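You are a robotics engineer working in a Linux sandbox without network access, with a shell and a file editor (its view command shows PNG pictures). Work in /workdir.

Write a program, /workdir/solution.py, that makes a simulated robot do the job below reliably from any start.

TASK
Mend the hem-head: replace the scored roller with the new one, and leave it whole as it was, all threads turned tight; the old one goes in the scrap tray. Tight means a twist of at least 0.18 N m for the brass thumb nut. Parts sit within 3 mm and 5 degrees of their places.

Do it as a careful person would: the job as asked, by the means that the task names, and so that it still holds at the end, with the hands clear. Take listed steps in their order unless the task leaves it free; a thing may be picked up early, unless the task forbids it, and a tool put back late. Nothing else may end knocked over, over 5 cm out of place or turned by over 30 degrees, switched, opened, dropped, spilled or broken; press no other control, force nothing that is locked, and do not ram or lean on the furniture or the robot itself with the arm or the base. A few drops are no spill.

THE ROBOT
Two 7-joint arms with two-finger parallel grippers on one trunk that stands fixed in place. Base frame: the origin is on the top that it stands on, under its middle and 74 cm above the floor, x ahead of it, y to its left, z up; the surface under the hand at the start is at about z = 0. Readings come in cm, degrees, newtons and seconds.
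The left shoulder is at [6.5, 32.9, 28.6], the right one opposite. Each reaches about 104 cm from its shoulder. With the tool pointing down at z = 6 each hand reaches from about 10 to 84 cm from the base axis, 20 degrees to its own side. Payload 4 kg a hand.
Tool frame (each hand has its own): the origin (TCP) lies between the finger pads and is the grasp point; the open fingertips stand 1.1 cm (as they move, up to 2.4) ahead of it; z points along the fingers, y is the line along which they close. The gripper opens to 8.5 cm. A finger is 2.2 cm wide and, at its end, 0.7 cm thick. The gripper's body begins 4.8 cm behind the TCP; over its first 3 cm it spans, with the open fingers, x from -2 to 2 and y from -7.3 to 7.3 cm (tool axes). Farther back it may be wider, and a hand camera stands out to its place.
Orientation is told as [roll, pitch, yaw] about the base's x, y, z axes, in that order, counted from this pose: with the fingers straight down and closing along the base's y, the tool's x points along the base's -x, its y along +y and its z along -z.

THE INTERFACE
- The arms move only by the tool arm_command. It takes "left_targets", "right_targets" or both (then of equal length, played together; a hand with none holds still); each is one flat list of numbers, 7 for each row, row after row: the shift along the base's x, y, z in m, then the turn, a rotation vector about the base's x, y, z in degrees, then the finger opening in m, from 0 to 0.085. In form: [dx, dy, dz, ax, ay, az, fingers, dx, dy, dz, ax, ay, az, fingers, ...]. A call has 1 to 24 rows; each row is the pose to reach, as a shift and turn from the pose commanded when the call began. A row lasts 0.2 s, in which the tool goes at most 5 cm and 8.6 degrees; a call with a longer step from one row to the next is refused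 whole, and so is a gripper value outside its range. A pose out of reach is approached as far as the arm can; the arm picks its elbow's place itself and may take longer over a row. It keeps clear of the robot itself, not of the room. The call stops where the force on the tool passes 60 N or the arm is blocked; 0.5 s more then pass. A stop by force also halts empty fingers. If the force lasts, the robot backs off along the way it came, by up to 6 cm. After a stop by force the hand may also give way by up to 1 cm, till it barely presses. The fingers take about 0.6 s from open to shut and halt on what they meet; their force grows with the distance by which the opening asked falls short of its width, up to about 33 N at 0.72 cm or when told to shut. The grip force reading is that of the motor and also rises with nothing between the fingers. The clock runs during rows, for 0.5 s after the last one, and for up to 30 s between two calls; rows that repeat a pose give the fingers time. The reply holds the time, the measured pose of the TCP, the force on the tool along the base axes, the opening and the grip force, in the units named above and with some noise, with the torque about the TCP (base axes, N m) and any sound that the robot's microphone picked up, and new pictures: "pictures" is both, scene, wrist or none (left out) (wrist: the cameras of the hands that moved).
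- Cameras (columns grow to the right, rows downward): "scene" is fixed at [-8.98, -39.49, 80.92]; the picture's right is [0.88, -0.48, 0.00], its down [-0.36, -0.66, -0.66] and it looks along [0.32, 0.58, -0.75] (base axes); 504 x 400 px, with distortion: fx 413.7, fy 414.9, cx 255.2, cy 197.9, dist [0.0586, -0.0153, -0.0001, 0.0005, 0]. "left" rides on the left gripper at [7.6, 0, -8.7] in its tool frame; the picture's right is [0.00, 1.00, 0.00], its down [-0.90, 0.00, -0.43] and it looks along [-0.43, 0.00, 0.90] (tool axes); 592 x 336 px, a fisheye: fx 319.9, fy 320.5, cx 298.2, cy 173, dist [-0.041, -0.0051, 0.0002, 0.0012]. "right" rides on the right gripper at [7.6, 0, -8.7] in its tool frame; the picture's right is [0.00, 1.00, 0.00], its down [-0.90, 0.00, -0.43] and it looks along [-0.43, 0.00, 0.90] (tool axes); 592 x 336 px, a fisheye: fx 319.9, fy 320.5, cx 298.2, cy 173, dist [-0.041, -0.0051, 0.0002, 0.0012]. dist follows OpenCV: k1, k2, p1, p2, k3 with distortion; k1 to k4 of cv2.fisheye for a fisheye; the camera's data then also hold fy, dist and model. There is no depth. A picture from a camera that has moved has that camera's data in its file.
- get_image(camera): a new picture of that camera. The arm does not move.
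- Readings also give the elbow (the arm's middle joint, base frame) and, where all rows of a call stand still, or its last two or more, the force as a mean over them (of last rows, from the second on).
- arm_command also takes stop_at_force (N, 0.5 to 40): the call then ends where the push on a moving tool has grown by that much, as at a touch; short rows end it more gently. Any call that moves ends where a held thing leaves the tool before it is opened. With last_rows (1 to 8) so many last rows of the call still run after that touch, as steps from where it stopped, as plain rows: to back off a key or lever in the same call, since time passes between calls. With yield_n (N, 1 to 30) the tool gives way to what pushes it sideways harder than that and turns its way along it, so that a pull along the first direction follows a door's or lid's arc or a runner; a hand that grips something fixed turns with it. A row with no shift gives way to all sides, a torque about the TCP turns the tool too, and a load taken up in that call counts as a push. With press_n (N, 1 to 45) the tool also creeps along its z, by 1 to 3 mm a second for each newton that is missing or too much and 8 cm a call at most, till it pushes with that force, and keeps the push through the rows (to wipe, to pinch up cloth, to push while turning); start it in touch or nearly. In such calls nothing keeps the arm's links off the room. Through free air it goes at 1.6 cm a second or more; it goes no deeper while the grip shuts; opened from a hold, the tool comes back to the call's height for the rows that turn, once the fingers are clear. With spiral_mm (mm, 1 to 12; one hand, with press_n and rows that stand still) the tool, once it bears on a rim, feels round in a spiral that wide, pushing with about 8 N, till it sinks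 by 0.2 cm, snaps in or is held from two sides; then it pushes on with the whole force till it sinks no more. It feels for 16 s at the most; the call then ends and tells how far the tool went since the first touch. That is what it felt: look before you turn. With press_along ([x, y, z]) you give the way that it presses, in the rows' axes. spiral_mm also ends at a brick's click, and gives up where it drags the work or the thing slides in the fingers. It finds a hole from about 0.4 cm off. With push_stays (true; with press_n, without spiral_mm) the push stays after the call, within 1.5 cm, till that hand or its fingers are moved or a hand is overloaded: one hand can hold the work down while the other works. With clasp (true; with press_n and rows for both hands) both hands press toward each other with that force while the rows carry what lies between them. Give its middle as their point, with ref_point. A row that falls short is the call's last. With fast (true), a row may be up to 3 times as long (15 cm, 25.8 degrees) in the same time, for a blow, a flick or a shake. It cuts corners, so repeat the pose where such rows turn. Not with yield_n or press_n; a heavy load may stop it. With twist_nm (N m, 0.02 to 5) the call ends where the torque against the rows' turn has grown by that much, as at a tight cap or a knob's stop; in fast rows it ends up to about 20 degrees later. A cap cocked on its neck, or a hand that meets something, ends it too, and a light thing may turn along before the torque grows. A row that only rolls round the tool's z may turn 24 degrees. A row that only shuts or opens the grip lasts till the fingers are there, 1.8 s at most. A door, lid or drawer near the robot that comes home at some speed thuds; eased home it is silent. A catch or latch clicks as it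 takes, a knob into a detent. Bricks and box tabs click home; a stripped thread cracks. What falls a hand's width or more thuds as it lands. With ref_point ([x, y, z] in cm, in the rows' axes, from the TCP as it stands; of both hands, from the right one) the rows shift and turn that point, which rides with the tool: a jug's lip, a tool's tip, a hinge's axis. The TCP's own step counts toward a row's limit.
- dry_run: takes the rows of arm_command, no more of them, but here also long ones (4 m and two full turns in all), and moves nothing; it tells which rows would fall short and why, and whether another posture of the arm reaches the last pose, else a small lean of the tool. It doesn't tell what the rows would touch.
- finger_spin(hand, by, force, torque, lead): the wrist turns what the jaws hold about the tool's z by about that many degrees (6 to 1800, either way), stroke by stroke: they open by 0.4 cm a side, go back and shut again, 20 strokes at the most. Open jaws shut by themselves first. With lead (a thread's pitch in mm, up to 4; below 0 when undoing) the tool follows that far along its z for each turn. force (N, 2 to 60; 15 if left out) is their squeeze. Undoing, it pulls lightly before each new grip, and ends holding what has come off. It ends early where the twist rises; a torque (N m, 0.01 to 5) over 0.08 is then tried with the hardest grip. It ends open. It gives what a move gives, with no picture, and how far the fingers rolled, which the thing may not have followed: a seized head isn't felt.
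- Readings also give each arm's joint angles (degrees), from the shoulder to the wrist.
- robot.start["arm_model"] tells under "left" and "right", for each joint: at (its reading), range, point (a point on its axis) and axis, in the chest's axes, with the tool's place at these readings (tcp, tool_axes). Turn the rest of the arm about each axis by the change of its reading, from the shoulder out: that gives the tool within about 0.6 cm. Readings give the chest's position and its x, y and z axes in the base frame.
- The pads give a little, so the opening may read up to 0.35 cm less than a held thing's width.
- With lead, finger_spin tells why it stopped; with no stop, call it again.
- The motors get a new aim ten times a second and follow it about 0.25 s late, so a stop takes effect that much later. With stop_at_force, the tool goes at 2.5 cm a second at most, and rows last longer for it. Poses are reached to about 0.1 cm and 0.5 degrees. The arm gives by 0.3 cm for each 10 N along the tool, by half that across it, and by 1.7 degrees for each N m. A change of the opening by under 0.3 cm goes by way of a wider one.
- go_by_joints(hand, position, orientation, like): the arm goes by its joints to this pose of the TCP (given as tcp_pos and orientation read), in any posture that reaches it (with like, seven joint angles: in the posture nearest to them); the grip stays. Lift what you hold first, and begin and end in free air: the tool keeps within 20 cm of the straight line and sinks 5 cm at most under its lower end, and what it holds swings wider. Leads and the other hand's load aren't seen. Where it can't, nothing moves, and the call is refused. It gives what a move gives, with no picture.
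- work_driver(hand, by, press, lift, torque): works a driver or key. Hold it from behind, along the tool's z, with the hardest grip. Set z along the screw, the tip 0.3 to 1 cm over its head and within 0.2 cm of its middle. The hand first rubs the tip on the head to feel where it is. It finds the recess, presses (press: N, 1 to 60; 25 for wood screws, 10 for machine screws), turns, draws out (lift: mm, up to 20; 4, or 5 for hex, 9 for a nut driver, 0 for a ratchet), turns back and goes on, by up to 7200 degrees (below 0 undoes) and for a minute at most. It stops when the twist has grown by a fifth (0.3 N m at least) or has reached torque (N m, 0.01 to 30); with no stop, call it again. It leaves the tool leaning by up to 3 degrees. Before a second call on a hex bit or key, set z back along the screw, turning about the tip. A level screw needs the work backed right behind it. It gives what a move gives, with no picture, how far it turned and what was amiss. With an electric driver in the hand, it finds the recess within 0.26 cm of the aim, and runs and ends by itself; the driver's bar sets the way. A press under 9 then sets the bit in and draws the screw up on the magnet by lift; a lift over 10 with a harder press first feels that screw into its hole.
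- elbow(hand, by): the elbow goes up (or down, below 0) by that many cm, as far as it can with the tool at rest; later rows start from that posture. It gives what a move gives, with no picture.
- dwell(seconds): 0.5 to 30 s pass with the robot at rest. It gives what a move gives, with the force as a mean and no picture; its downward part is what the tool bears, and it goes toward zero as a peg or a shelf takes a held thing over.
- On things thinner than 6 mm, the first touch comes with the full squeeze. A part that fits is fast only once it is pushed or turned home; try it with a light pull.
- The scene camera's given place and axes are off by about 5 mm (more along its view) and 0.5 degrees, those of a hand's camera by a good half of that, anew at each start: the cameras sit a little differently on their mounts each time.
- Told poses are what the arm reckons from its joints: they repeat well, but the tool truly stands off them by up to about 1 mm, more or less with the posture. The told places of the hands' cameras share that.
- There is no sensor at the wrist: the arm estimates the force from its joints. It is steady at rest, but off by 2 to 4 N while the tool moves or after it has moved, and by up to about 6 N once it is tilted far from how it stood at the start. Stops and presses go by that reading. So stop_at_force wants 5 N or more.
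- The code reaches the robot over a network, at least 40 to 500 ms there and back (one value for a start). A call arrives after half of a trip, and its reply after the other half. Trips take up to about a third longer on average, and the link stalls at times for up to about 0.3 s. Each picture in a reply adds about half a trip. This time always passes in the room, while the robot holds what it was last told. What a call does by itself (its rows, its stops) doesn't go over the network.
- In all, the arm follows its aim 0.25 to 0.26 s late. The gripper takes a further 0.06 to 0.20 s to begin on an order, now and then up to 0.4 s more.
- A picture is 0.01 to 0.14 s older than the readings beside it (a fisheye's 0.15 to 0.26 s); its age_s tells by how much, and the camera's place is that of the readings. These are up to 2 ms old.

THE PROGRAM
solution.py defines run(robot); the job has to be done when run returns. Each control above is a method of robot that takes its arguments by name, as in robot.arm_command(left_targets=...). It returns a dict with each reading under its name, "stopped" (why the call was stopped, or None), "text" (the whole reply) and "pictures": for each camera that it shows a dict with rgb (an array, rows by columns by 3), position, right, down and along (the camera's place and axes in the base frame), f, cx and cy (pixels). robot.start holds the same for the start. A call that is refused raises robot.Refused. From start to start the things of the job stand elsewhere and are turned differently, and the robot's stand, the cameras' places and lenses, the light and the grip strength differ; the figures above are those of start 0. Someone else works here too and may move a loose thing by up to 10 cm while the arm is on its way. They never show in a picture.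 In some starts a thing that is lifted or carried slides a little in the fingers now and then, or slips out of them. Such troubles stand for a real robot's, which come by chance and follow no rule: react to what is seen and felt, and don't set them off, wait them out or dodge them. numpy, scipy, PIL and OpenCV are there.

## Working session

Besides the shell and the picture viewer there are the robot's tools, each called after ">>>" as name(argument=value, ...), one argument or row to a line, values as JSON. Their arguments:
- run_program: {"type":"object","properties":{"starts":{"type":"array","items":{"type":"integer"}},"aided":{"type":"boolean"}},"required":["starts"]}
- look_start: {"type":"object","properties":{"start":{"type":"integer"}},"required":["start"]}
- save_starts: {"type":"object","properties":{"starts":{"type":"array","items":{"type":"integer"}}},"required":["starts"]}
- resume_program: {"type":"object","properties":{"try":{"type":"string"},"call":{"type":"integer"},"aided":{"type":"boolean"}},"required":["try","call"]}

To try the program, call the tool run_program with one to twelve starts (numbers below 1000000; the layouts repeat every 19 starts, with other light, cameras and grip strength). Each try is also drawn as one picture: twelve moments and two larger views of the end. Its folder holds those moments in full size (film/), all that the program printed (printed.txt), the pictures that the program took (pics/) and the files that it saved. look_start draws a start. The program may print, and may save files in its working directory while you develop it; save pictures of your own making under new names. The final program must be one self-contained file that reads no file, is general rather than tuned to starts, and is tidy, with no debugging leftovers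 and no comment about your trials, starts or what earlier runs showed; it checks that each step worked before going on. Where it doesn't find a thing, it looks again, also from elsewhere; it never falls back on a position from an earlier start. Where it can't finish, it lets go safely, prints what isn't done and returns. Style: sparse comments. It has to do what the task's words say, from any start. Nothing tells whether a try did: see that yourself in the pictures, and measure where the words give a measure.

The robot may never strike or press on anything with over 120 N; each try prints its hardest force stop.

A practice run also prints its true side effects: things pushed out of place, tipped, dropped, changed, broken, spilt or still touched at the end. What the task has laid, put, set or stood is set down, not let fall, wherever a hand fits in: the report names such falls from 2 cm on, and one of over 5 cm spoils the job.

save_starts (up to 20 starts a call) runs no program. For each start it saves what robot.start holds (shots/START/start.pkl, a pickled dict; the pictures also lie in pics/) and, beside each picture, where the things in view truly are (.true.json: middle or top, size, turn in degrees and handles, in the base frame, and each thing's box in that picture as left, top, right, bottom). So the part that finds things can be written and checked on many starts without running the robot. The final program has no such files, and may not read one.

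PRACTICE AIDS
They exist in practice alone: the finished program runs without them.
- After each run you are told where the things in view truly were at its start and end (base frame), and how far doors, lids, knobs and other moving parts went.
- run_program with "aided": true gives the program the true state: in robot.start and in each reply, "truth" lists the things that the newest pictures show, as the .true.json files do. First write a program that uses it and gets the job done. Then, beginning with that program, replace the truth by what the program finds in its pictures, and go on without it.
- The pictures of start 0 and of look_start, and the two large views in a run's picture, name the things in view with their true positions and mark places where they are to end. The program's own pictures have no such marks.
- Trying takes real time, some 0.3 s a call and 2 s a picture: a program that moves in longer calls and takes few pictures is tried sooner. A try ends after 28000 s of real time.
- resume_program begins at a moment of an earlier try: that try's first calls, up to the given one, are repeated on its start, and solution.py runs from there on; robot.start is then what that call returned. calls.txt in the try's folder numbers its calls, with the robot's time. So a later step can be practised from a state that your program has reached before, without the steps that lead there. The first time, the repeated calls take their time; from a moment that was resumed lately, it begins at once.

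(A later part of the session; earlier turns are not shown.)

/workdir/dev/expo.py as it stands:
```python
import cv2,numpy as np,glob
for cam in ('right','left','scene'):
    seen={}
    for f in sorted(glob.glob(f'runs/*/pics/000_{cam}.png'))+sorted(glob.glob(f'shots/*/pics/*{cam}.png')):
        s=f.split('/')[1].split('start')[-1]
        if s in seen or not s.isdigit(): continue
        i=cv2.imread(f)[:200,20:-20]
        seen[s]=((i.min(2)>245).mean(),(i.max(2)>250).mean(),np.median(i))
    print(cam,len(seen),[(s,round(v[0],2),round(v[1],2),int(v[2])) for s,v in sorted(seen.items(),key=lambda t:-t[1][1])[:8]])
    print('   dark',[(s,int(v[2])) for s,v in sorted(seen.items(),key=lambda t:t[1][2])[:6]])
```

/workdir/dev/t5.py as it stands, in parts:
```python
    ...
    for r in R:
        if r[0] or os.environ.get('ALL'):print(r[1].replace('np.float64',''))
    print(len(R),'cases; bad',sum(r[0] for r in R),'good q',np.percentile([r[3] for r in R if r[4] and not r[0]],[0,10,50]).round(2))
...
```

View /workdir/m0.png

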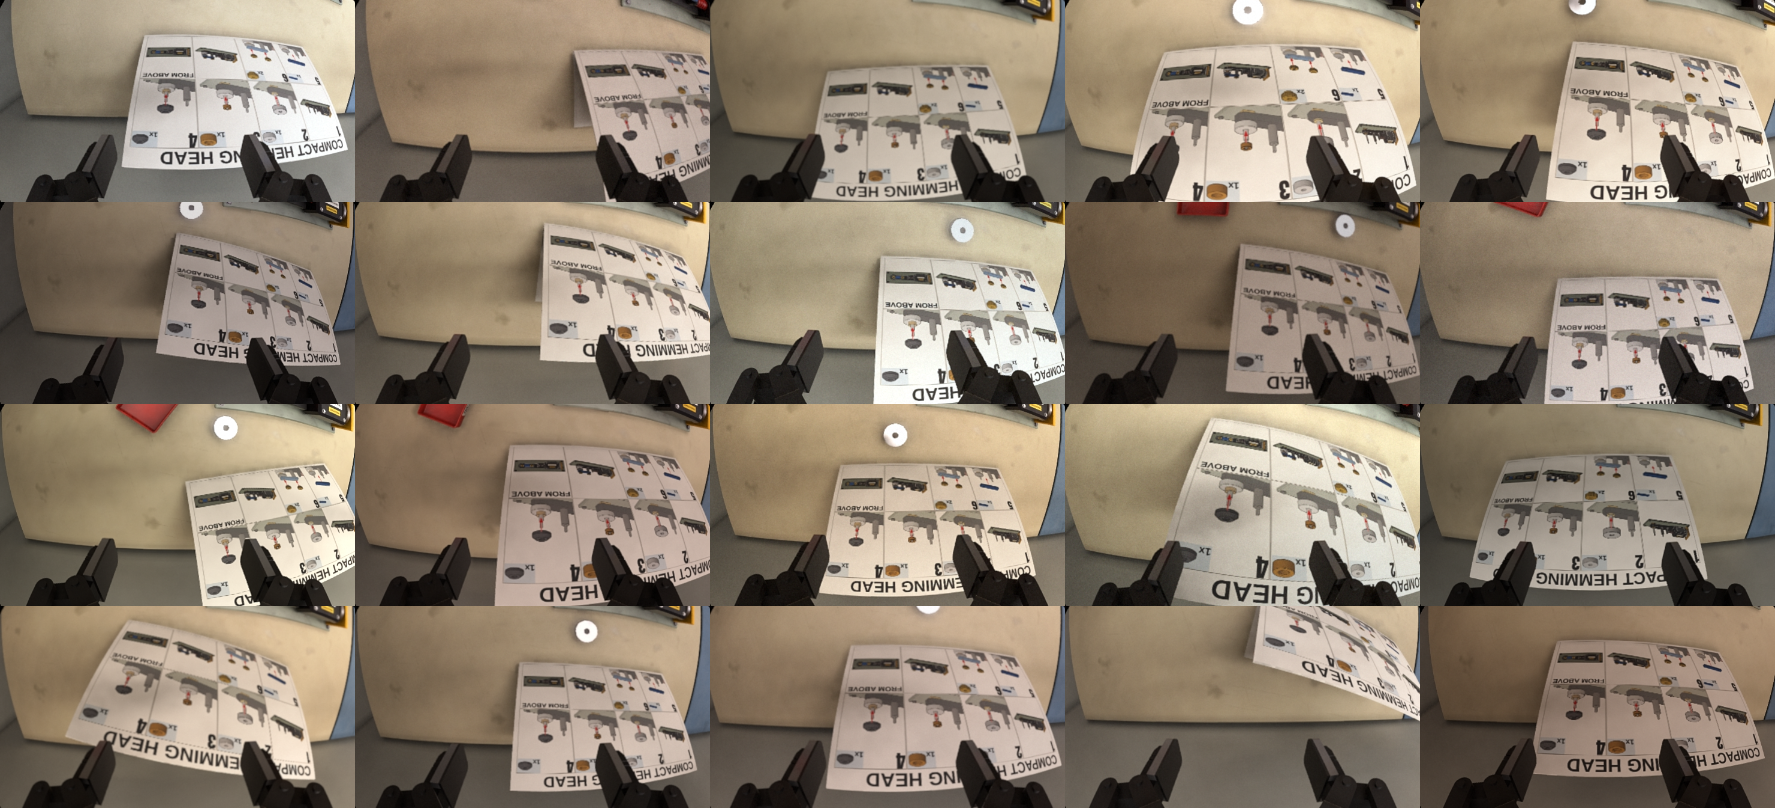

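>>> save_starts(
  starts=[204],
)

```text
shots/204: start.pkl, pics/000_scene.true.json, pics/000_right.true.json, pics/000_left.true.json
```

```bash
cd /workdir && python3 -c "
import cv2,numpy as np,glob
for f in ['shots/204/pics/000_right.png']+sorted(glob.glob('runs/047_start204/pics/*_right.png'))[::12]:
    i=cv2.imread(f)[:200,20:-20];print(f[-14:],round((i.min(2)>245).mean(),2),np.median(i),np.median(cv2.imread(f)[300:330,70:110]))
"; cat src/e_arm.py
```

```text
/000_right.png 0.87 255.0 67.0
/000_right.png 0.87 255.0 67.0
/051_right.png 0.82 254.0 75.0
/117_right.png 0.8 254.0 74.0
/181_right.png 0.79 254.0 63.0
/240_right.png 0.76 254.0 60.0
/300_right.png 0.74 254.0 97.0
/360_right.png 0.61 253.0 70.0
/416_right.png 0.62 253.0 74.0
/475_right.png 0.79 254.0 68.0
# ---------------------------------------------------------------- the arm

def between(start, goal, step=4.5, degrees=8.2):
    degrees /= 1 + max(length(start[3:5]), length(goal[3:5])) / 300
    count = int(max(length((goal - start)[:3]) / step, length((goal - start)[3:]) / degrees)) + 1
    return list(np.linspace(start, goal, count + 1)[1:])


class Arm:
    """The right arm. `state` follows the pose that it is told to hold, `pose` is the measured one."""

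    def __init__(self, robot):
        self.robot = robot
        self.read(robot.start)
        self.state, self.opening = hand_state(self.pose), WIDE

    def read(self, reply):
        axes = Rotation.from_euler("xyz", reply["right_orientation"], degrees=True).as_matrix()
        self.pose = Pose(np.array(reply["right_tcp_pos"], float), axes)
        self.width, self.joints = reply["right_grip_width"], reply["right_joint angles"]
        self.stopped = reply["stopped"] or ""
        return reply

    def call(self, control, **arguments):
        try:
            return self.read(control(**arguments))
        except self.robot.Refused as refusal:
            raise Setback(f"a move was refused: {refusal}") from None

    def adopt(self, gain):
        self.state = self.state + gain * (hand_state(self.pose) - self.state)

    def rows(self, states):
        start, targets = hand_pose(self.state), []
        for pose in map(hand_pose, states):
            spin = Rotation.from_matrix(pose.axes @ start.axes.T).as_rotvec(degrees=True)
            targets += [*(pose.place - start.place) / 100, *spin, self.opening / 100]
        return [float(target) for target in targets]

    def reaches(self, waypoints):
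        rows = self.rows(waypoints[::-1][::len(waypoints) // 20 + 1][::-1])
        try:
            return "short" not in self.robot.dry_run(right_targets=rows)["text"]
        except self.robot.Refused:
            return False

    def play(self, states, opening=None, **options):
        """One call through these states. Returns whether the stop that was asked for ended it."""
        gripped = 0 if self.opening or opening else self.width
        self.opening = self.opening if opening is None else opening
        reply = self.call(self.robot.arm_command, right_targets=self.rows(states), **options)

        way = [self.state, *states]
        fault = "a pose is out of reach" if "out of reach" in reply["text"] else "" if options else self.stopped
        if self.stopped or fault:
            path = np.concatenate([np.linspace(a, b, 60) for a, b in zip(way, states)])
            reached = length((path - hand_state(self.pose)) / SLACK).argmin()
            way = [*way[:reached // 60 + 1], path[reached]]
        self.state = np.array(way[-1], float)
        self.adopt(np.abs(hand_state(self.pose) - self.state) > SLACK)
        if "press_n" in options:
            self.adopt(np.array(["spiral_mm" in options] * 2 + [1, 0, 0, 0]))

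        if self.width < gripped - 1.1:
            raise Setback("the part left the fingers")
        if fault:
            self.call(self.robot.arm_command, right_targets=self.rows(way[::-1]))
            self.adopt(1)
            raise Setback(fault)
        return bool(self.stopped)

    def glide(self, states, opening=None, **options):
        return any(self.play(states[k:k + 21], opening, **options) for k in range(0, len(states), 21))

    def follow(self, waypoints, opening=None):
        """Moves through free air."""
        self.glide([s for a, b in zip([self.state, *waypoints], waypoints) for s in between(a, b)], opening)
        self.adopt(0.25)

    def approach(self, goal, step, force):
        """Moves straight to this state. Returns whether it met something."""
        return self.glide(between(self.state, goal, step), stop_at_force=force)

    def feel(self, z, step, force=6):
        return self.approach(raised(self.state, z - self.state[2]), step, force)

    def tug(self):
        """Pulls lightly on what the fingers hold and comes back. Returns whether it rose."""
        state, before = self.state, self.pose.place[2]
        self.feel(before + 0.45, 0.12)
        rose = self.pose.place[2] > before + 0.25
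        self.play([state])
        return rose

    def grip(self, opening):
        self.play([self.state], opening)

    def roll(self, yaw, opening, goal, **options):
        """Sets the fingers, rolls the hand to this yaw and ends at the goal's place."""
        states = [self.state, *between(self.state, np.r_[self.state[:5], yaw], degrees=22), np.r_[goal[:5], yaw]]
        return self.play(states, opening, **options)

    def twist(self, torque):
        """Turns what is between the fingers clockwise. Returns whether that took this torque."""
        self.call(self.robot.finger_spin, hand="right", by=40, lead=10 * PITCH, force=30, torque=torque)
        self.adopt(1)
        self.opening = self.width
        return "torque asked for" in self.stopped

    def ease_elbow(self, beyond=28):
        if abs(self.joints[2]) > beyond:
            self.call(self.robot.elbow, hand="right", by=20)

    def untangle(self):
        """Tries to bring the arm back by its joints if it has left its usual posture or has no straight way back."""
        stuck = not self.reaches(between(self.state, reaching(REST, EASY_YAW)))
        if stuck or np.abs(posture(self.pose) - self.joints).max() > 80:
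            with suppress(Setback):
                self.feel(HIGH, 2, 15)
            with suppress(Setback):
                self.call(self.robot.go_by_joints, hand="right", position=REST.tolist(), orientation=[0, 0, EASY_YAW],
                          like=posture(level(REST, EASY_YAW)).tolist())
            self.adopt(1)

    def picture(self):
        self.call(self.robot.dwell, seconds=0.5)
        return self.robot.get_image(camera="right")["pictures"]["right"]


def stow_left_hand(robot):
    """Moves the left arm up and out to its own side, with its elbow straight up."""
    shift = np.r_[LEFT_REST - robot.start["left_tcp_pos"], 0, 0, 0]
    rise = raised(np.zeros(6), max(shift[2], 0))
    rows = between(np.zeros(6), rise) + between(rise, shift)
    robot.arm_command(left_targets=[float(v) for row in rows for v in (*row / 100, WIDE / 100)])
    joints = posture(level(LEFT_REST), SHOULDER * [1, -1, 1]) * [-1, 1, -1, 1, -1, 1, -1]
    with suppress(robot.Refused):
        robot.go_by_joints(hand="left", position=LEFT_REST.tolist(), orientation=[0, 0, 0], like=joints.tolist())
```

>>> save_starts(
  starts=[5030,5049,5068,5087,5106,5125,5144,5163,5182,5201,5020,5021,5022,5023,5024,5025,5026,5027,5028,5029],
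)

```text
shots/5030: start.pkl, pics/000_scene.true.json, pics/000_right.true.json, pics/000_left.true.json
shots/5049: start.pkl, pics/000_scene.true.json, pics/000_right.true.json, pics/000_left.true.json
shots/5068: start.pkl, pics/000_scene.true.json, pics/000_right.true.json, pics/000_left.true.json
shots/5087: start.pkl, pics/000_scene.true.json, pics/000_right.true.json, pics/000_left.true.json
shots/5106: start.pkl, pics/000_scene.true.json, pics/000_right.true.json, pics/000_left.true.json
shots/5125: start.pkl, pics/000_scene.true.json, pics/000_right.true.json, pics/000_left.true.json
shots/5144: start.pkl, pics/000_scene.true.json, pics/000_right.true.json, pics/000_left.true.json
shots/5163: start.pkl, pics/000_scene.true.json, pics/000_right.true.json, pics/000_left.true.json
shots/5182: start.pkl, pics/000_scene.true.json, pics/000_right.true.json, pics/000_left.true.json
shots/5201: start.pkl, pics/000_scene.true.json, pics/000_right.true.json, pics/000_left.true.json
shots/5020: start.pkl, pics/000_scene.true.json, pics/000_right.true.json, pics/000_left.true.json
shots/5021: start.pkl, pics/000_scene.true.json, pics/000_right.true.json, pics/000_left.true.json
shots/5022: start.pkl, pics/000_scene.true.json, pics/000_right.true.json, pics/000_left.true.json
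shots/5023: start.pkl, pics/000_scene.true.json, pics/000_right.true.json, pics/000_left.true.json
shots/5024: start.pkl, pics/000_scene.true.json, pics/000_right.true.json, pics/000_left.true.json
shots/5025: start.pkl, pics/000_scene.true.json, pics/000_right.true.json, pics/000_left.true.json
shots/5026: start.pkl, pics/000_scene.true.json, pics/000_right.true.json, pics/000_left.true.json
shots/5027: start.pkl, pics/000_scene.true.json, pics/000_right.true.json, pics/000_left.true.json
shots/5028: start.pkl, pics/000_scene.true.json, pics/000_right.true.json, pics/000_left.true.json
shots/5029: start.pkl, pics/000_scene.true.json, pics/000_right.true.json, pics/000_left.true.json
```

>>> save_starts(
  starts=[6000,6001,6002,6003,6004,6005,6006,6007,6008,6009,6010,6011,6012,6013,6014,6015,6016,6017,6018,6019],
)

```text
shots/6000: start.pkl, pics/000_scene.true.json, pics/000_right.true.json, pics/000_left.true.json
shots/6001: start.pkl, pics/000_scene.true.json, pics/000_right.true.json, pics/000_left.true.json
shots/6002: start.pkl, pics/000_scene.true.json, pics/000_right.true.json, pics/000_left.true.json
shots/6003: start.pkl, pics/000_scene.true.json, pics/000_right.true.json, pics/000_left.true.json
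shots/6004: start.pkl, pics/000_scene.true.json, pics/000_right.true.json, pics/000_left.true.json
shots/6005: start.pkl, pics/000_scene.true.json, pics/000_right.true.json, pics/000_left.true.json
shots/6006: start.pkl, pics/000_scene.true.json, pics/000_right.true.json, pics/000_left.true.json
shots/6007: start.pkl, pics/000_scene.true.json, pics/000_right.true.json, pics/000_left.true.json
shots/6008: start.pkl, pics/000_scene.true.json, pics/000_right.true.json, pics/000_left.true.json
shots/6009: start.pkl, pics/000_scene.true.json, pics/000_right.true.json, pics/000_left.true.json
shots/6010: start.pkl, pics/000_scene.true.json, pics/000_right.true.json, pics/000_left.true.json
shots/6011: start.pkl, pics/000_scene.true.json, pics/000_right.true.json, pics/000_left.true.json
shots/6012: start.pkl, pics/000_scene.true.json, pics/000_right.true.json, pics/000_left.true.json
start 6013: the simulator could not run this start; take another
shots/6014: start.pkl, pics/000_scene.true.json, pics/000_right.true.json, pics/000_left.true.json
shots/6015: start.pkl, pics/000_scene.true.json, pics/000_right.true.json, pics/000_left.true.json
shots/6016: start.pkl, pics/000_scene.true.json, pics/000_right.true.json, pics/000_left.true.json
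shots/6017: start.pkl, pics/000_scene.true.json, pics/000_right.true.json, pics/000_left.true.json
shots/6018: start.pkl, pics/000_scene.true.json, pics/000_right.true.json, pics/000_left.true.json
shots/6019: start.pkl, pics/000_scene.true.json, pics/000_right.true.json, pics/000_left.true.json
```

>>> save_starts(
  starts=[6020,6021,6022,6023,6024,6025,6026,6027,6028,6029,6030,6031,6032,6033,6034,6035,6036,6037,6038,6039],
)

```text
shots/6020: start.pkl, pics/000_scene.true.json, pics/000_right.true.json, pics/000_left.true.json
shots/6021: start.pkl, pics/000_scene.true.json, pics/000_right.true.json, pics/000_left.true.json
shots/6022: start.pkl, pics/000_scene.true.json, pics/000_right.true.json, pics/000_left.true.json
shots/6023: start.pkl, pics/000_scene.true.json, pics/000_right.true.json, pics/000_left.true.json
shots/6024: start.pkl, pics/000_scene.true.json, pics/000_right.true.json, pics/000_left.true.json
shots/6025: start.pkl, pics/000_scene.true.json, pics/000_right.true.json, pics/000_left.true.json
shots/6026: start.pkl, pics/000_scene.true.json, pics/000_right.true.json, pics/000_left.true.json
shots/6027: start.pkl, pics/000_scene.true.json, pics/000_right.true.json, pics/000_left.true.json
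shots/6028: start.pkl, pics/000_scene.true.json, pics/000_right.true.json, pics/000_left.true.json
shots/6029: start.pkl, pics/000_scene.true.json, pics/000_right.true.json, pics/000_left.true.json
shots/6030: start.pkl, pics/000_scene.true.json, pics/000_right.true.json, pics/000_left.true.json
shots/6031: start.pkl, pics/000_scene.true.json, pics/000_right.true.json, pics/000_left.true.json
shots/6032: start.pkl, pics/000_scene.true.json, pics/000_right.true.json, pics/000_left.true.json
shots/6033: start.pkl, pics/000_scene.true.json, pics/000_right.true.json, pics/000_left.true.json
shots/6034: start.pkl, pics/000_scene.true.json, pics/000_right.true.json, pics/000_left.true.json
shots/6035: start.pkl, pics/000_scene.true.json, pics/000_right.true.json, pics/000_left.true.json
shots/6036: start.pkl, pics/000_scene.true.json, pics/000_right.true.json, pics/000_left.true.json
shots/6037: start.pkl, pics/000_scene.true.json, pics/000_right.true.json, pics/000_left.true.json
shots/6038: start.pkl, pics/000_scene.true.json, pics/000_right.true.json, pics/000_left.true.json
shots/6039: start.pkl, pics/000_scene.true.json, pics/000_right.true.json, pics/000_left.true.json
```

>>> save_starts(
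  starts=[6040,6041,6042,6043,6044,6045,6046,6047,6048,6049,6050,6051,6052,6053,6054,6055,6056,6057,6058,6059],
)

```text
shots/6040: start.pkl, pics/000_scene.true.json, pics/000_right.true.json, pics/000_left.true.json
shots/6041: start.pkl, pics/000_scene.true.json, pics/000_right.true.json, pics/000_left.true.json
shots/6042: start.pkl, pics/000_scene.true.json, pics/000_right.true.json, pics/000_left.true.json
shots/6043: start.pkl, pics/000_scene.true.json, pics/000_right.true.json, pics/000_left.true.json
shots/6044: start.pkl, pics/000_scene.true.json, pics/000_right.true.json, pics/000_left.true.json
shots/6045: start.pkl, pics/000_scene.true.json, pics/000_right.true.json, pics/000_left.true.json
shots/6046: start.pkl, pics/000_scene.true.json, pics/000_right.true.json, pics/000_left.true.json
shots/6047: start.pkl, pics/000_scene.true.json, pics/000_right.true.json, pics/000_left.true.json
shots/6048: start.pkl, pics/000_scene.true.json, pics/000_right.true.json, pics/000_left.true.json
shots/6049: start.pkl, pics/000_scene.true.json, pics/000_right.true.json, pics/000_left.true.json
shots/6050: start.pkl, pics/000_scene.true.json, pics/000_right.true.json, pics/000_left.true.json
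shots/6051: start.pkl, pics/000_scene.true.json, pics/000_right.true.json, pics/000_left.true.json
shots/6052: start.pkl, pics/000_scene.true.json, pics/000_right.true.json, pics/000_left.true.json
shots/6053: start.pkl, pics/000_scene.true.json, pics/000_right.true.json, pics/000_left.true.json
shots/6054: start.pkl, pics/000_scene.true.json, pics/000_right.true.json, pics/000_left.true.json
shots/6055: start.pkl, pics/000_scene.true.json, pics/000_right.true.json, pics/000_left.true.json
shots/6056: start.pkl, pics/000_scene.true.json, pics/000_right.true.json, pics/000_left.true.json
shots/6057: start.pkl, pics/000_scene.true.json, pics/000_right.true.json, pics/000_left.true.json
shots/6058: start.pkl, pics/000_scene.true.json, pics/000_right.true.json, pics/000_left.true.json
shots/6059: start.pkl, pics/000_scene.true.json, pics/000_right.true.json, pics/000_left.true.json
```

>>> save_starts(
  starts=[6060,6061,6062,6063,6064,6065,6066,6067,6068,6069,6070,6071,6072,6073,6074,6075,6076,6077,6078,6079],
)

```text
shots/6060: start.pkl, pics/000_scene.true.json, pics/000_right.true.json, pics/000_left.true.json
shots/6061: start.pkl, pics/000_scene.true.json, pics/000_right.true.json, pics/000_left.true.json
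shots/6062: start.pkl, pics/000_scene.true.json, pics/000_right.true.json, pics/000_left.true.json
shots/6063: start.pkl, pics/000_scene.true.json, pics/000_right.true.json, pics/000_left.true.json
shots/6064: start.pkl, pics/000_scene.true.json, pics/000_right.true.json, pics/000_left.true.json
shots/6065: start.pkl, pics/000_scene.true.json, pics/000_right.true.json, pics/000_left.true.json
shots/6066: start.pkl, pics/000_scene.true.json, pics/000_right.true.json, pics/000_left.true.json
shots/6067: start.pkl, pics/000_scene.true.json, pics/000_right.true.json, pics/000_left.true.json
shots/6068: start.pkl, pics/000_scene.true.json, pics/000_right.true.json, pics/000_left.true.json
shots/6069: start.pkl, pics/000_scene.true.json, pics/000_right.true.json, pics/000_left.true.json
shots/6070: start.pkl, pics/000_scene.true.json, pics/000_right.true.json, pics/000_left.true.json
shots/6071: start.pkl, pics/000_scene.true.json, pics/000_right.true.json, pics/000_left.true.json
shots/6072: start.pkl, pics/000_scene.true.json, pics/000_right.true.json, pics/000_left.true.json
shots/6073: start.pkl, pics/000_scene.true.json, pics/000_right.true.json, pics/000_left.true.json
shots/6074: start.pkl, pics/000_scene.true.json, pics/000_right.true.json, pics/000_left.true.json
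shots/6075: start.pkl, pics/000_scene.true.json, pics/000_right.true.json, pics/000_left.true.json
shots/6076: start.pkl, pics/000_scene.true.json, pics/000_right.true.json, pics/000_left.true.json
shots/6077: start.pkl, pics/000_scene.true.json, pics/000_right.true.json, pics/000_left.true.json
shots/6078: start.pkl, pics/000_scene.true.json, pics/000_right.true.json, pics/000_left.true.json
shots/6079: start.pkl, pics/000_scene.true.json, pics/000_right.true.json, pics/000_left.true.json
```

```bash
cd /workdir; python3 dev/expo.py | sed 's/np.float64//g'
```

```text
right 211 [('204', (0.87), (0.92), 255), ('6051', (0.38), (0.55), 237), ('6053', (0.06), (0.36), 201), ('6014', (0.0), (0.31), 167), ('6049', (0.0), (0.3), 177), ('6075', (0.03), (0.26), 176), ('11', (0.01), (0.26), 190), ('44', (0.02), (0.25), 196)]
   dark [('5008', 100), ('5068', 105), ('8', 106), ('6047', 106), ('5005', 109), ('5019', 109)]
left 211 [('6005', (0.08), (0.62), 208), ('6068', (0.07), (0.55), 215), ('5000', (0.05), (0.41), 202), ('42', (0.0), (0.35), 188), ('6034', (0.01), (0.35), 196), ('12', (0.05), (0.33), 193), ('6015', (0.1), (0.33), 199), ('101', (0.0), (0.31), 181)]
   dark [('6067', 102), ('6062', 116), ('5016', 117), ('6028', 117), ('6047', 117), ('5068', 118)]
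scene 211 [('20', (0.12), (0.25), 164), ('5004', (0.01), (0.21), 150), ('5000', (0.05), (0.21), 159), ('6068', (0.06), (0.2), 162), ('125', (0.0), (0.18), 138), ('6015', (0.09), (0.18), 150), ('5007', (0.03), (0.17), 149), ('6056', (0.0), (0.16), 125)]
   dark [('6044', 79), ('6060', 90), ('5005', 93), ('6051', 95), ('6077', 96), ('8', 97)]
```

```bash
cd /workdir && cat > dev/expo2.py <<'E'
import cv2,numpy as np,glob
seen={}
for f in sorted(glob.glob(f'runs/*/pics/000_right.png'))+sorted(glob.glob(f'shots/*/pics/*right.png')):
    s=f.split('/')[1].split('start')[-1]
    if s in seen or not s.isdigit(): continue
    im=cv2.imread(f).astype(np.float32);i=im[70:150,70:150,::-1]
    m=np.median(i.reshape(-1,3),0)+12;l=np.log(m)
    g=im.mean(2);noise=np.median(np.abs(g-cv2.GaussianBlur(g,(0,0),2))[70:150,70:150])/m.mean()*100
    e=lambda s:np.percentile(np.hypot(*np.gradient(cv2.GaussianBlur(g,(0,0),s)))[200:300,100:500],99.5)
    seen[s]=(l[0]-l[1],l[1]-l[2],noise,e(.6)/e(2.5),m.mean())
for k,n in enumerate(('rg','gb','noise','sharp','level')):
    o=sorted(seen,key=lambda s:seen[s][k]);print(n,' '.join(f'{s}:{seen[s][k]:.2f}' for s in o[:6]),'...',' '.join(f'{s}:{seen[s][k]:.2f}' for s in o[-6:]))
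E
python3 dev/expo2.py; cat dev/build.sh; dev/build.sh; md5sum solution.py
```

```text
rg 204:0.00 5182:0.03 6002:0.05 5049:0.06 113:0.06 6035:0.07 ... 5019:0.20 6021:0.20 6018:0.21 54:0.21 133:0.22 6014:0.23
gb 204:0.00 113:0.06 132:0.11 6042:0.14 102:0.14 5049:0.15 ... 6056:0.29 6049:0.29 206:0.29 133:0.30 2:0.30 6014:0.32
noise 6051:0.23 202:0.28 204:0.31 11:0.31 42:0.32 12:0.32 ... 55:1.29 54:1.30 6060:1.31 6040:1.35 132:1.62 113:1.65
sharp 6000:1.85 107:1.87 39:1.91 18:1.91 117:1.92 6074:1.92 ... 6062:3.37 113:3.38 6049:3.43 30:3.43 54:3.57 106:3.84
level 5019:93.00 6047:95.33 8:96.33 25:96.33 5005:96.33 5068:97.33 ... 113:166.00 44:168.67 6053:176.00 132:185.00 6051:206.00 204:267.00
#!/bin/sh
cd /workdir
if [ "$1" = final ]; then cat src/[a-y]_*.py > solution.py; else cat src/[a-y]_*.py src/z_dev.py "$@" > solution.py; fi
python3 -m py_compile solution.py && wc -l solution.py
1486 solution.py
9bdc7c2f198a494fbfb51c21b0b13142  solution.py
```

>>> run_program(
  starts=[6051,6053,6014,6049,5019,6047,5182,6000],
  aided=true,
)

```text
start 6051: the program ran to its end; ended at 1053 s after 472 calls; force stops 0; side effects: none; picture: runs/055_start6051/film.png
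truly, at the start (base frame, cm): new roller middle [19.1, 1.3, 1.0], turned 78.0 degrees; bevelled pre-hem roller middle [19.0, 16.0, 9.0], turned -90.0 degrees; blue bearing bridge middle [19.0, 19.6, 10.6], turned -90.0 degrees; brass thumb nut middle [19.0, 16.0, 12.1], turned -90.0 degrees; brass thumb nut middle [19.0, 23.2, 12.1], turned -90.0 degrees; scored roller middle [19.0, 16.0, 5.9], turned -90.0 degrees; scrap tray top [11.0, -16.0, 0.4], turned -90.0 degrees; leaflet middle [42.3, 25.7, 13.3], turned -96.0 degrees
truly, at the end (base frame, cm): new roller middle [19.0, 16.0, 5.9], turned 63.0 degrees; bevelled pre-hem roller middle [19.0, 16.0, 9.0], turned -110.0 degrees; blue bearing bridge middle [19.0, 19.6, 10.6], turned -90.0 degrees; brass thumb nut middle [19.0, 16.0, 12.1], turned -135.0 degrees; brass thumb nut middle [19.0, 23.2, 12.1], turned -136.0 degrees; scored roller middle [10.9, -16.0, 1.4], turned -80.0 degrees; scrap tray top [11.0, -16.0, 0.4], turned -90.0 degrees; scrap tray middle [11.0, -16.0, 1.4], turned -90.0 degrees; leaflet middle [42.3, 25.7, 13.3], turned -96.0 degrees
calls 472 t 1052.4 cpu 15

start 6053: the program ran to its end; ended at 1030 s after 546 calls; force stops 1, the hardest at 60 N; side effects: none; picture: runs/055_start6053/film.png
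truly, at the start (base frame, cm): new roller middle [28.5, 16.0, 1.0], turned -180.0 degrees; bevelled pre-hem roller middle [19.0, 6.0, 9.0], turned -90.0 degrees; blue bearing bridge middle [19.0, 9.6, 10.6], turned -90.0 degrees; brass thumb nut middle [19.0, 6.0, 12.1], turned -90.0 degrees; brass thumb nut middle [19.0, 13.2, 12.1], turned -90.0 degrees; scored roller middle [19.0, 6.0, 5.9], turned -90.0 degrees; scrap tray top [21.3, -15.7, 0.4], turned -7.0 degrees; leaflet middle [46.5, 11.5, 13.3], turned -96.0 degrees; scrap tray middle [21.3, -15.7, 1.4], turned -7.0 degrees
truly, at the end (base frame, cm): new roller middle [19.0, 6.0, 5.9], turned 26.0 degrees; bevelled pre-hem roller middle [19.0, 6.0, 9.0], turned -95.0 degrees; blue bearing bridge middle [19.0, 9.6, 10.6], turned -90.0 degrees; brass thumb nut middle [19.0, 6.0, 12.1], turned -133.0 degrees; brass thumb nut middle [19.0, 13.2, 12.1], turned -132.0 degrees; scored roller middle [21.4, -15.6, 1.4], turned -66.0 degrees; scrap tray top [21.3, -15.7, 0.4], turned -7.0 degrees; scrap tray middle [21.3, -15.7, 1.4], turned -7.0 degrees; leaflet middle [46.5, 11.5, 13.3], turned -96.0 degrees
Trying again: stopped in row 5 (right hand): the force on the tool passed its limit at 60 N (the readings are from after the stop); the commanded pose is now the measured one.
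calls 546 t 1030.0 cpu 28

start 6014: the program ran to its end; ended at 1534 s after 971 calls; force stops 0; side effects: none; picture: runs/055_start6014/film.png
truly, at the start (base frame, cm): new roller middle [31.2, 19.8, 1.0], turned -107.0 degrees; bevelled pre-hem roller middle [19.0, 16.0, 9.0], turned -90.0 degrees; blue bearing bridge middle [19.0, 19.6, 10.6], turned -90.0 degrees; brass thumb nut middle [19.0, 16.0, 12.1], turned -90.0 degrees; brass thumb nut middle [19.0, 23.2, 12.1], turned -90.0 degrees; scored roller middle [19.0, 16.0, 5.9], turned -90.0 degrees; scrap tray top [11.0, -16.0, 0.4], turned -90.0 degrees; leaflet middle [48.0, 22.7, 13.3], turned -91.0 degrees
truly, at the end (base frame, cm): new roller middle [19.0, 16.0, 5.9], turned 104.0 degrees; bevelled pre-hem roller middle [19.0, 16.0, 9.0], turned -95.0 degrees; blue bearing bridge middle [19.1, 19.6, 10.6], turned -90.0 degrees; brass thumb nut middle [19.0, 16.0, 12.1], turned -135.0 degrees; brass thumb nut middle [19.0, 23.2, 12.1], turned -136.0 degrees; scored roller middle [11.0, -15.9, 1.4], turned -83.0 degrees; scrap tray top [11.0, -16.0, 0.4], turned -90.0 degrees; scrap tray middle [11.0, -16.0, 1.4], turned -90.0 degrees; leaflet middle [48.0, 22.7, 13.3], turned -91.0 degrees
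Trying again: the new roller was not found.
Trying again: the new roller was not found.
Trying again: the new roller was not found.
Trying again: the new roller was not found.
Trying again: the part left the fingers.
calls 971 t 1534.4 cpu 124

start 6049: the program ran to its end; ended at 1116 s after 538 calls; force stops 0; side effects: none; picture: runs/055_start6049/film.png
truly, at the start (base frame, cm): new roller middle [26.1, -3.0, 1.0], turned -168.0 degrees; bevelled pre-hem roller middle [19.0, 16.0, 9.0], turned -90.0 degrees; blue bearing bridge middle [19.0, 19.6, 10.6], turned -90.0 degrees; brass thumb nut middle [19.0, 16.0, 12.1], turned -90.0 degrees; brass thumb nut middle [19.0, 23.2, 12.1], turned -90.0 degrees; scored roller middle [19.0, 16.0, 5.9], turned -90.0 degrees; scrap tray top [11.0, -16.0, 0.4], turned -90.0 degrees; leaflet middle [45.7, 15.0, 13.3], turned -94.0 degrees
truly, at the end (base frame, cm): new roller middle [19.0, 16.0, 5.9], turned 177.0 degrees; bevelled pre-hem roller middle [19.0, 16.0, 9.0], turned -113.0 degrees; blue bearing bridge middle [19.1, 19.6, 10.6], turned -90.0 degrees; brass thumb nut middle [19.0, 16.0, 12.1], turned -123.0 degrees; brass thumb nut middle [19.0, 23.2, 12.1], turned -133.0 degrees; scored roller middle [10.9, -16.0, 1.4], turned -80.0 degrees; scrap tray top [11.0, -16.0, 0.4], turned -90.0 degrees; leaflet middle [45.7, 15.0, 13.3], turned -94.0 degrees; scrap tray middle [11.0, -16.0, 1.4], turned -90.0 degrees
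Trying again: the part left the fingers.
calls 538 t 1116.0 cpu 45

start 5019: the program ran to its end; ended at 1026 s after 509 calls; force stops 0; side effects: none; picture: runs/055_start5019/film.png
truly, at the start (base frame, cm): new roller middle [29.6, -2.9, 1.0], turned -148.0 degrees; bevelled pre-hem roller middle [19.0, 16.0, 9.0], turned -90.0 degrees; blue bearing bridge middle [19.0, 19.6, 10.6], turned -90.0 degrees; brass thumb nut middle [19.0, 16.0, 12.1], turned -90.0 degrees; brass thumb nut middle [19.0, 23.2, 12.1], turned -90.0 degrees; scored roller middle [19.0, 16.0, 5.9], turned -90.0 degrees; scrap tray top [11.0, -16.0, 0.4], turned -90.0 degrees; leaflet middle [51.6, 9.9, 13.3], turned -91.0 degrees
truly, at the end (base frame, cm): new roller middle [19.0, 16.0, 5.9], turned -148.0 degrees; bevelled pre-hem roller middle [19.0, 16.0, 9.0], turned -98.0 degrees; blue bearing bridge middle [19.0, 19.5, 10.6], turned -91.0 degrees; brass thumb nut middle [19.0, 16.0, 12.1], turned -138.0 degrees; brass thumb nut middle [19.0, 23.2, 12.1], turned -130.0 degrees; scored roller middle [11.0, -15.9, 1.4], turned -85.0 degrees; scrap tray top [11.0, -16.0, 0.4], turned -90.0 degrees; leaflet middle [51.6, 9.9, 13.3], turned -91.0 degrees; scrap tray middle [11.0, -16.0, 1.4], turned -90.0 degrees
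Trying again: the part left the fingers.
calls 509 t 1026.3 cpu 26

start 6047: the program ran to its end; ended at 1062 s after 580 calls; force stops 0; side effects: none; picture: runs/055_start6047/film.png
truly, at the start (base frame, cm): new roller middle [10.7, -1.6, 1.0], turned -69.0 degrees; bevelled pre-hem roller middle [19.0, 16.0, 9.0], turned -90.0 degrees; blue bearing bridge middle [19.0, 19.6, 10.6], turned -90.0 degrees; brass thumb nut middle [19.0, 16.0, 12.1], turned -90.0 degrees; brass thumb nut middle [19.0, 23.2, 12.1], turned -90.0 degrees; scored roller middle [19.0, 16.0, 5.9], turned -90.0 degrees; scrap tray top [11.0, -16.0, 0.4], turned -90.0 degrees; leaflet middle [50.6, 11.0, 13.3], turned -87.0 degrees; scrap tray middle [11.0, -16.0, 1.4], turned -90.0 degrees
truly, at the end (base frame, cm): new roller middle [19.0, 16.0, 5.9], turned -57.0 degrees; bevelled pre-hem roller middle [19.0, 16.0, 9.0], turned -95.0 degrees; blue bearing bridge middle [19.0, 19.6, 10.6], turned -90.0 degrees; brass thumb nut middle [19.0, 16.0, 12.1], turned -141.0 degrees; brass thumb nut middle [19.0, 23.2, 12.1], turned -138.0 degrees; scored roller middle [10.8, -15.9, 1.4], turned -156.0 degrees; scrap tray top [11.0, -16.0, 0.4], turned -90.0 degrees; leaflet middle [50.6, 11.0, 13.3], turned -87.0 degrees; scrap tray middle [11.0, -16.0, 1.4], turned -90.0 degrees
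Trying again: the part left the fingers.
Trying again: the fingers do not get round the spacer.
calls 580 t 1062.3 cpu 33

start 5182: the program ran to its end; ended at 891 s after 471 calls; force stops 0; side effects: none; picture: runs/055_start5182/film.png
truly, at the start (base frame, cm): new roller middle [6.4, 18.7, 1.0], turned -22.0 degrees; bronze spacer middle [19.0, 16.0, 7.5], turned -90.0 degrees; bevelled pre-hem roller middle [19.0, 16.0, 9.0], turned -90.0 degrees; blue bearing bridge middle [19.0, 19.6, 10.6], turned -90.0 degrees; brass thumb nut middle [19.0, 16.0, 12.1], turned -90.0 degrees; brass thumb nut middle [19.0, 23.2, 12.1], turned -90.0 degrees; scored roller middle [19.0, 16.0, 5.9], turned -90.0 degrees; scrap tray top [21.2, -11.6, 0.4], turned 153.0 degrees; leaflet middle [43.4, 22.4, 13.3], turned -90.0 degrees; scrap tray middle [21.2, -11.6, 1.4], turned 153.0 degrees
truly, at the end (base frame, cm): new roller middle [19.0, 16.0, 5.9], turned -22.0 degrees; bronze spacer middle [19.0, 16.0, 7.5], turned -87.0 degrees; bevelled pre-hem roller middle [19.0, 16.0, 9.0], turned -99.0 degrees; blue bearing bridge middle [19.0, 19.6, 10.6], turned -90.0 degrees; brass thumb nut middle [19.0, 16.0, 12.1], turned -123.0 degrees; brass thumb nut middle [19.0, 23.2, 12.1], turned -136.0 degrees; scored roller middle [21.3, -11.5, 1.4], turned -20.0 degrees; scrap tray top [21.2, -11.6, 0.4], turned 153.0 degrees; scrap tray middle [21.2, -11.6, 1.4], turned 153.0 degrees; leaflet middle [43.4, 22.4, 13.3], turned -90.0 degrees
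calls 471 t 890.8 cpu 15

start 6000: the program ran to its end; ended at 1085 s after 507 calls; force stops 0; side effects: none; picture: runs/055_start6000/film.png
truly, at the start (base frame, cm): new roller middle [32.8, 5.3, 1.0], turned -79.0 degrees; bevelled pre-hem roller middle [19.0, 16.0, 9.0], turned -90.0 degrees; blue bearing bridge middle [19.0, 19.6, 10.6], turned -90.0 degrees; brass thumb nut middle [19.0, 16.0, 12.1], turned -90.0 degrees; brass thumb nut middle [19.0, 23.2, 12.1], turned -90.0 degrees; scored roller middle [19.0, 16.0, 5.9], turned -90.0 degrees; scrap tray top [11.0, -16.0, 0.4], turned -90.0 degrees; leaflet middle [49.3, 13.0, 13.3], turned -89.0 degrees
truly, at the end (base frame, cm): new roller middle [19.0, 16.0, 5.9], turned -109.0 degrees; bevelled pre-hem roller middle [19.0, 16.0, 9.0], turned -96.0 degrees; blue bearing bridge middle [19.0, 19.6, 10.6], turned -90.0 degrees; brass thumb nut middle [19.0, 16.0, 12.1], turned -134.0 degrees; brass thumb nut middle [19.0, 23.2, 12.1], turned -135.0 degrees; scored roller middle [11.0, -15.9, 1.4], turned -86.0 degrees; scrap tray top [11.0, -16.0, 0.4], turned -90.0 degrees; leaflet middle [49.3, 13.0, 13.3], turned -89.0 degrees; scrap tray middle [11.0, -16.0, 1.4], turned -90.0 degrees
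Trying again: the new roller is not where it should be.
calls 507 t 1085.2 cpu 23
```

```bash
cd /workdir && cat dev/l.sh; cat src/z_dev.py | head -80; grep -n -i "passed its limit\|Setback" runs/055_start6053/log.txt | cut -c1-200 | head
```

```text
#!/bin/bash
# l.sh run fromline toline
sed -n "$2,$3p" runs/$1/log.txt | grep -v "dwell\|stops so far: [0-9]*$\|every row" | sed -E "s/ +/ /g; s/'//g; s/, /,/g; s/ F \[[^]]*\] [-0-9.]+//; s/arm_c //; s/stop_at_force/s/; s/right hand would fall short: //; s/ \(1 is at the shoulder\)//; s/right hand out of reach,approached as far as the arm can:/OOR/" | awk '/\. dry/{d++; if(d>2) next} !/\. dry/{if(d>2) print "   (" d " dry)"; d=0} {print}' | cut -c1-${W:-150}


# ================= DEV ONLY
import pickle as _pk, traceback as _tb, time as _time
_LOG = open('log.txt', 'w')
_EV = []
np.set_printoptions(precision=2, suppress=True, linewidth=200)
def _log(*a): print(*a, file=_LOG, flush=True)
_NAMES = {'scrap tray': 'scrap tray', 'scored roller': 'scored roller', 'new roller': 'new roller', 'spacer': 'bronze spacer', 'bevelled roller': 'bevelled pre-hem roller', 'bridge': 'blue bearing bridge', 'shaft nut': 'brass thumb nut', 'post nut': 'brass thumb nut'}
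class _Robot:
    def __init__(s, r): s.r = r; s.start = r.start; s.Refused = r.Refused; s.n = 0; s.t = 0; s.truth = []; s.last = r.start
    def __getattr__(s, name):
        def f(**kw):
            s.n += 1
            o = getattr(s.r, name)(**kw)
            s.t = o.get('time_s', s.t)
            if name == 'get_image': s.truth = o.get('truth', []); s.pic = s.n
            elif name == 'dry_run': _log('      . dry', s.n, o['text'][:200].replace('\n', ' | '))
            else:
                s.last = o
                extra = [l[:170] for l in o['text'].split('\n') if not l.startswith(('left_', 'chest', 'right_', 'time_s', 'mean force', 'right joints allow', 'head pan', 'left joints allow')) and 'changed by as much' not in l and name != 'elbow']
                opts = {k: v for k, v in kw.items() if 'targets' not in k and k != 'hand'}
                _log('      .', s.n, name[:5], opts or '', s.t, o['right_tcp_pos'], o['right_orientation'], 'F', o['right_ft_force'], o['right_wrist_torque'][2], 'w', o['right_grip_width'], o['right_grip_force'], 'j', np.round(o['right_joint angles' if s.n > 2 else 'left_joint angles']).astype(int).tolist(), 'STOP' if o['stopped'] else '')
                if extra: _log('    !', s.n, ' | '.join(extra))
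            return o
        return f
def _truth(part, pose):
    c = pose(part.height / 2 * UP)
    ts = [t for t in _R.truth if t['name'] == _NAMES[part.name] and 'centre' in t]
    if not ts: return ''
    t = min(ts, key=lambda t: length(c - t['centre']))
    return f"err {c - t['centre']} true {t['centre']} tilt {t['tilt']} yaw {t['yaw']}"
def _desc(p): return f"{p.place} {Rotation.from_matrix(p.axes).as_euler('xyz', degrees=True).round(1)}"
def _wrap(cls, name, after=None, before=None):
    g = getattr(cls, name)
    def f(s, *a, **k):
        if before: before(s, name, *a)
        r = g(s, *a, **k)
        if after: after(s, r, *a)
        return r
    setattr(cls, name, f)
def _snap(job):
    return dict(mount=job.mount, held=job.held and job.held.name, grasp=job.grasp and (job.grasp.place, job.grasp.axes), state=job.arm.state, opening=job.arm.opening, width=job.arm.width, hand=(job.arm.pose.place, job.arm.pose.axes),
                poses={p.name: p.pose and (p.pose.place.copy(), p.pose.axes) for p in job.parts}, homes={p.name: p.home and (p.home.place.copy(), p.home.axes) for p in job.parts}, head=job.bench.head and (job.bench.head.place, job.bench.head.axes), tint=job.bench.table_tint, bare=np.packbits(job.bench.bare), leaflet=job.bench.leaflet.astype(np.float16))
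def _step(s, name, *a):
    _log('==', name, *[p.name for p in a if isinstance(p, Part)], 'call', _R.n, 't', _R.t)
    _EV.append(('step', _R.n, name, _snap(s)))
for _n in ('survey', 'lay_aside', 'scrap', 'refit', 'recover', 'search', 'retire', 'drag', 'fasten', 'review'):
    if hasattr(Job, _n): _wrap(Job, _n, before=_step)
_wrap(Job, 'look', lambda s, r: _EV.append(('look', _R.n, _R.truth, _snap(s))))
_wrap(Job, 'survey', lambda s, r: _log('  head', _desc(s.bench.head), 'mount', s.mount))
_wrap(Job, 'regard', lambda s, r, *a: s.held and _log('  regard', _R.pic, round(max(_Q), 2), _desc(s.grasp), _truth(s.held, s.arm.pose * s.grasp)))
_wrap(Job, 'confirm', lambda s, r, p: _log('  confirm', _R.pic, round(_Q[-1], 2), _desc(p.pose), _truth(p, p.pose)))
_wrap(Job, 'seated', lambda s, r, p: _log('  tight', _R.pic, r, _desc(p.pose), _truth(p, p.pose)))
_wrap(Job, 'lower', lambda s, r, *a: _log('  lower gap %.2f' % r))
_wrap(Bench, 'find', lambda s, r, v, part, *a: _log('  find', _R.pic, part.name, round(r[0], 2), *((_desc(r[1]), _truth(part, r[1])) if r[1] else ())))
_wrap(Bench, 'find_fallen', lambda s, r, v, part, *a: _log('  fallen', _R.pic, part.name, round(r[0], 2), r[1](part.middle), 'T', round(r[1].tilt), _truth(part, r[1])))
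_wrap(Job, 'choose', lambda s, r, o, p: _log('  choose' if length(r[3:5]) > 1 or abs(r[5] - EASY_YAW) > 80 else '  . choose', r, s.bench.clearances([r], p.width + PLAY, p)))
_Q = []; _fit = fit
def fit(*a, **k):
    r = _fit(*a, **k); _Q.append(r[0]); return r
_wrap(Job, 'regard', before=lambda *a: _Q.clear())
_run = run
def run(robot):
    global _R
    _R = _Robot(robot)
    try: _run(_R)
    except Exception: _log(_tb.format_exc()); print(_tb.format_exc()[-400:])
    finally:
        _pk.dump(_EV, open('events.pkl', 'wb')); print('calls', _R.n, 't', _R.t, 'cpu', round(_time.process_time()))
258:    ! 246 stops so far: 1, the hardest at 60 N | stopped in row 5 (right hand): the force on the tool passed its limit at 60 N (the readings are from after the stop); the commanded pose is now the
```

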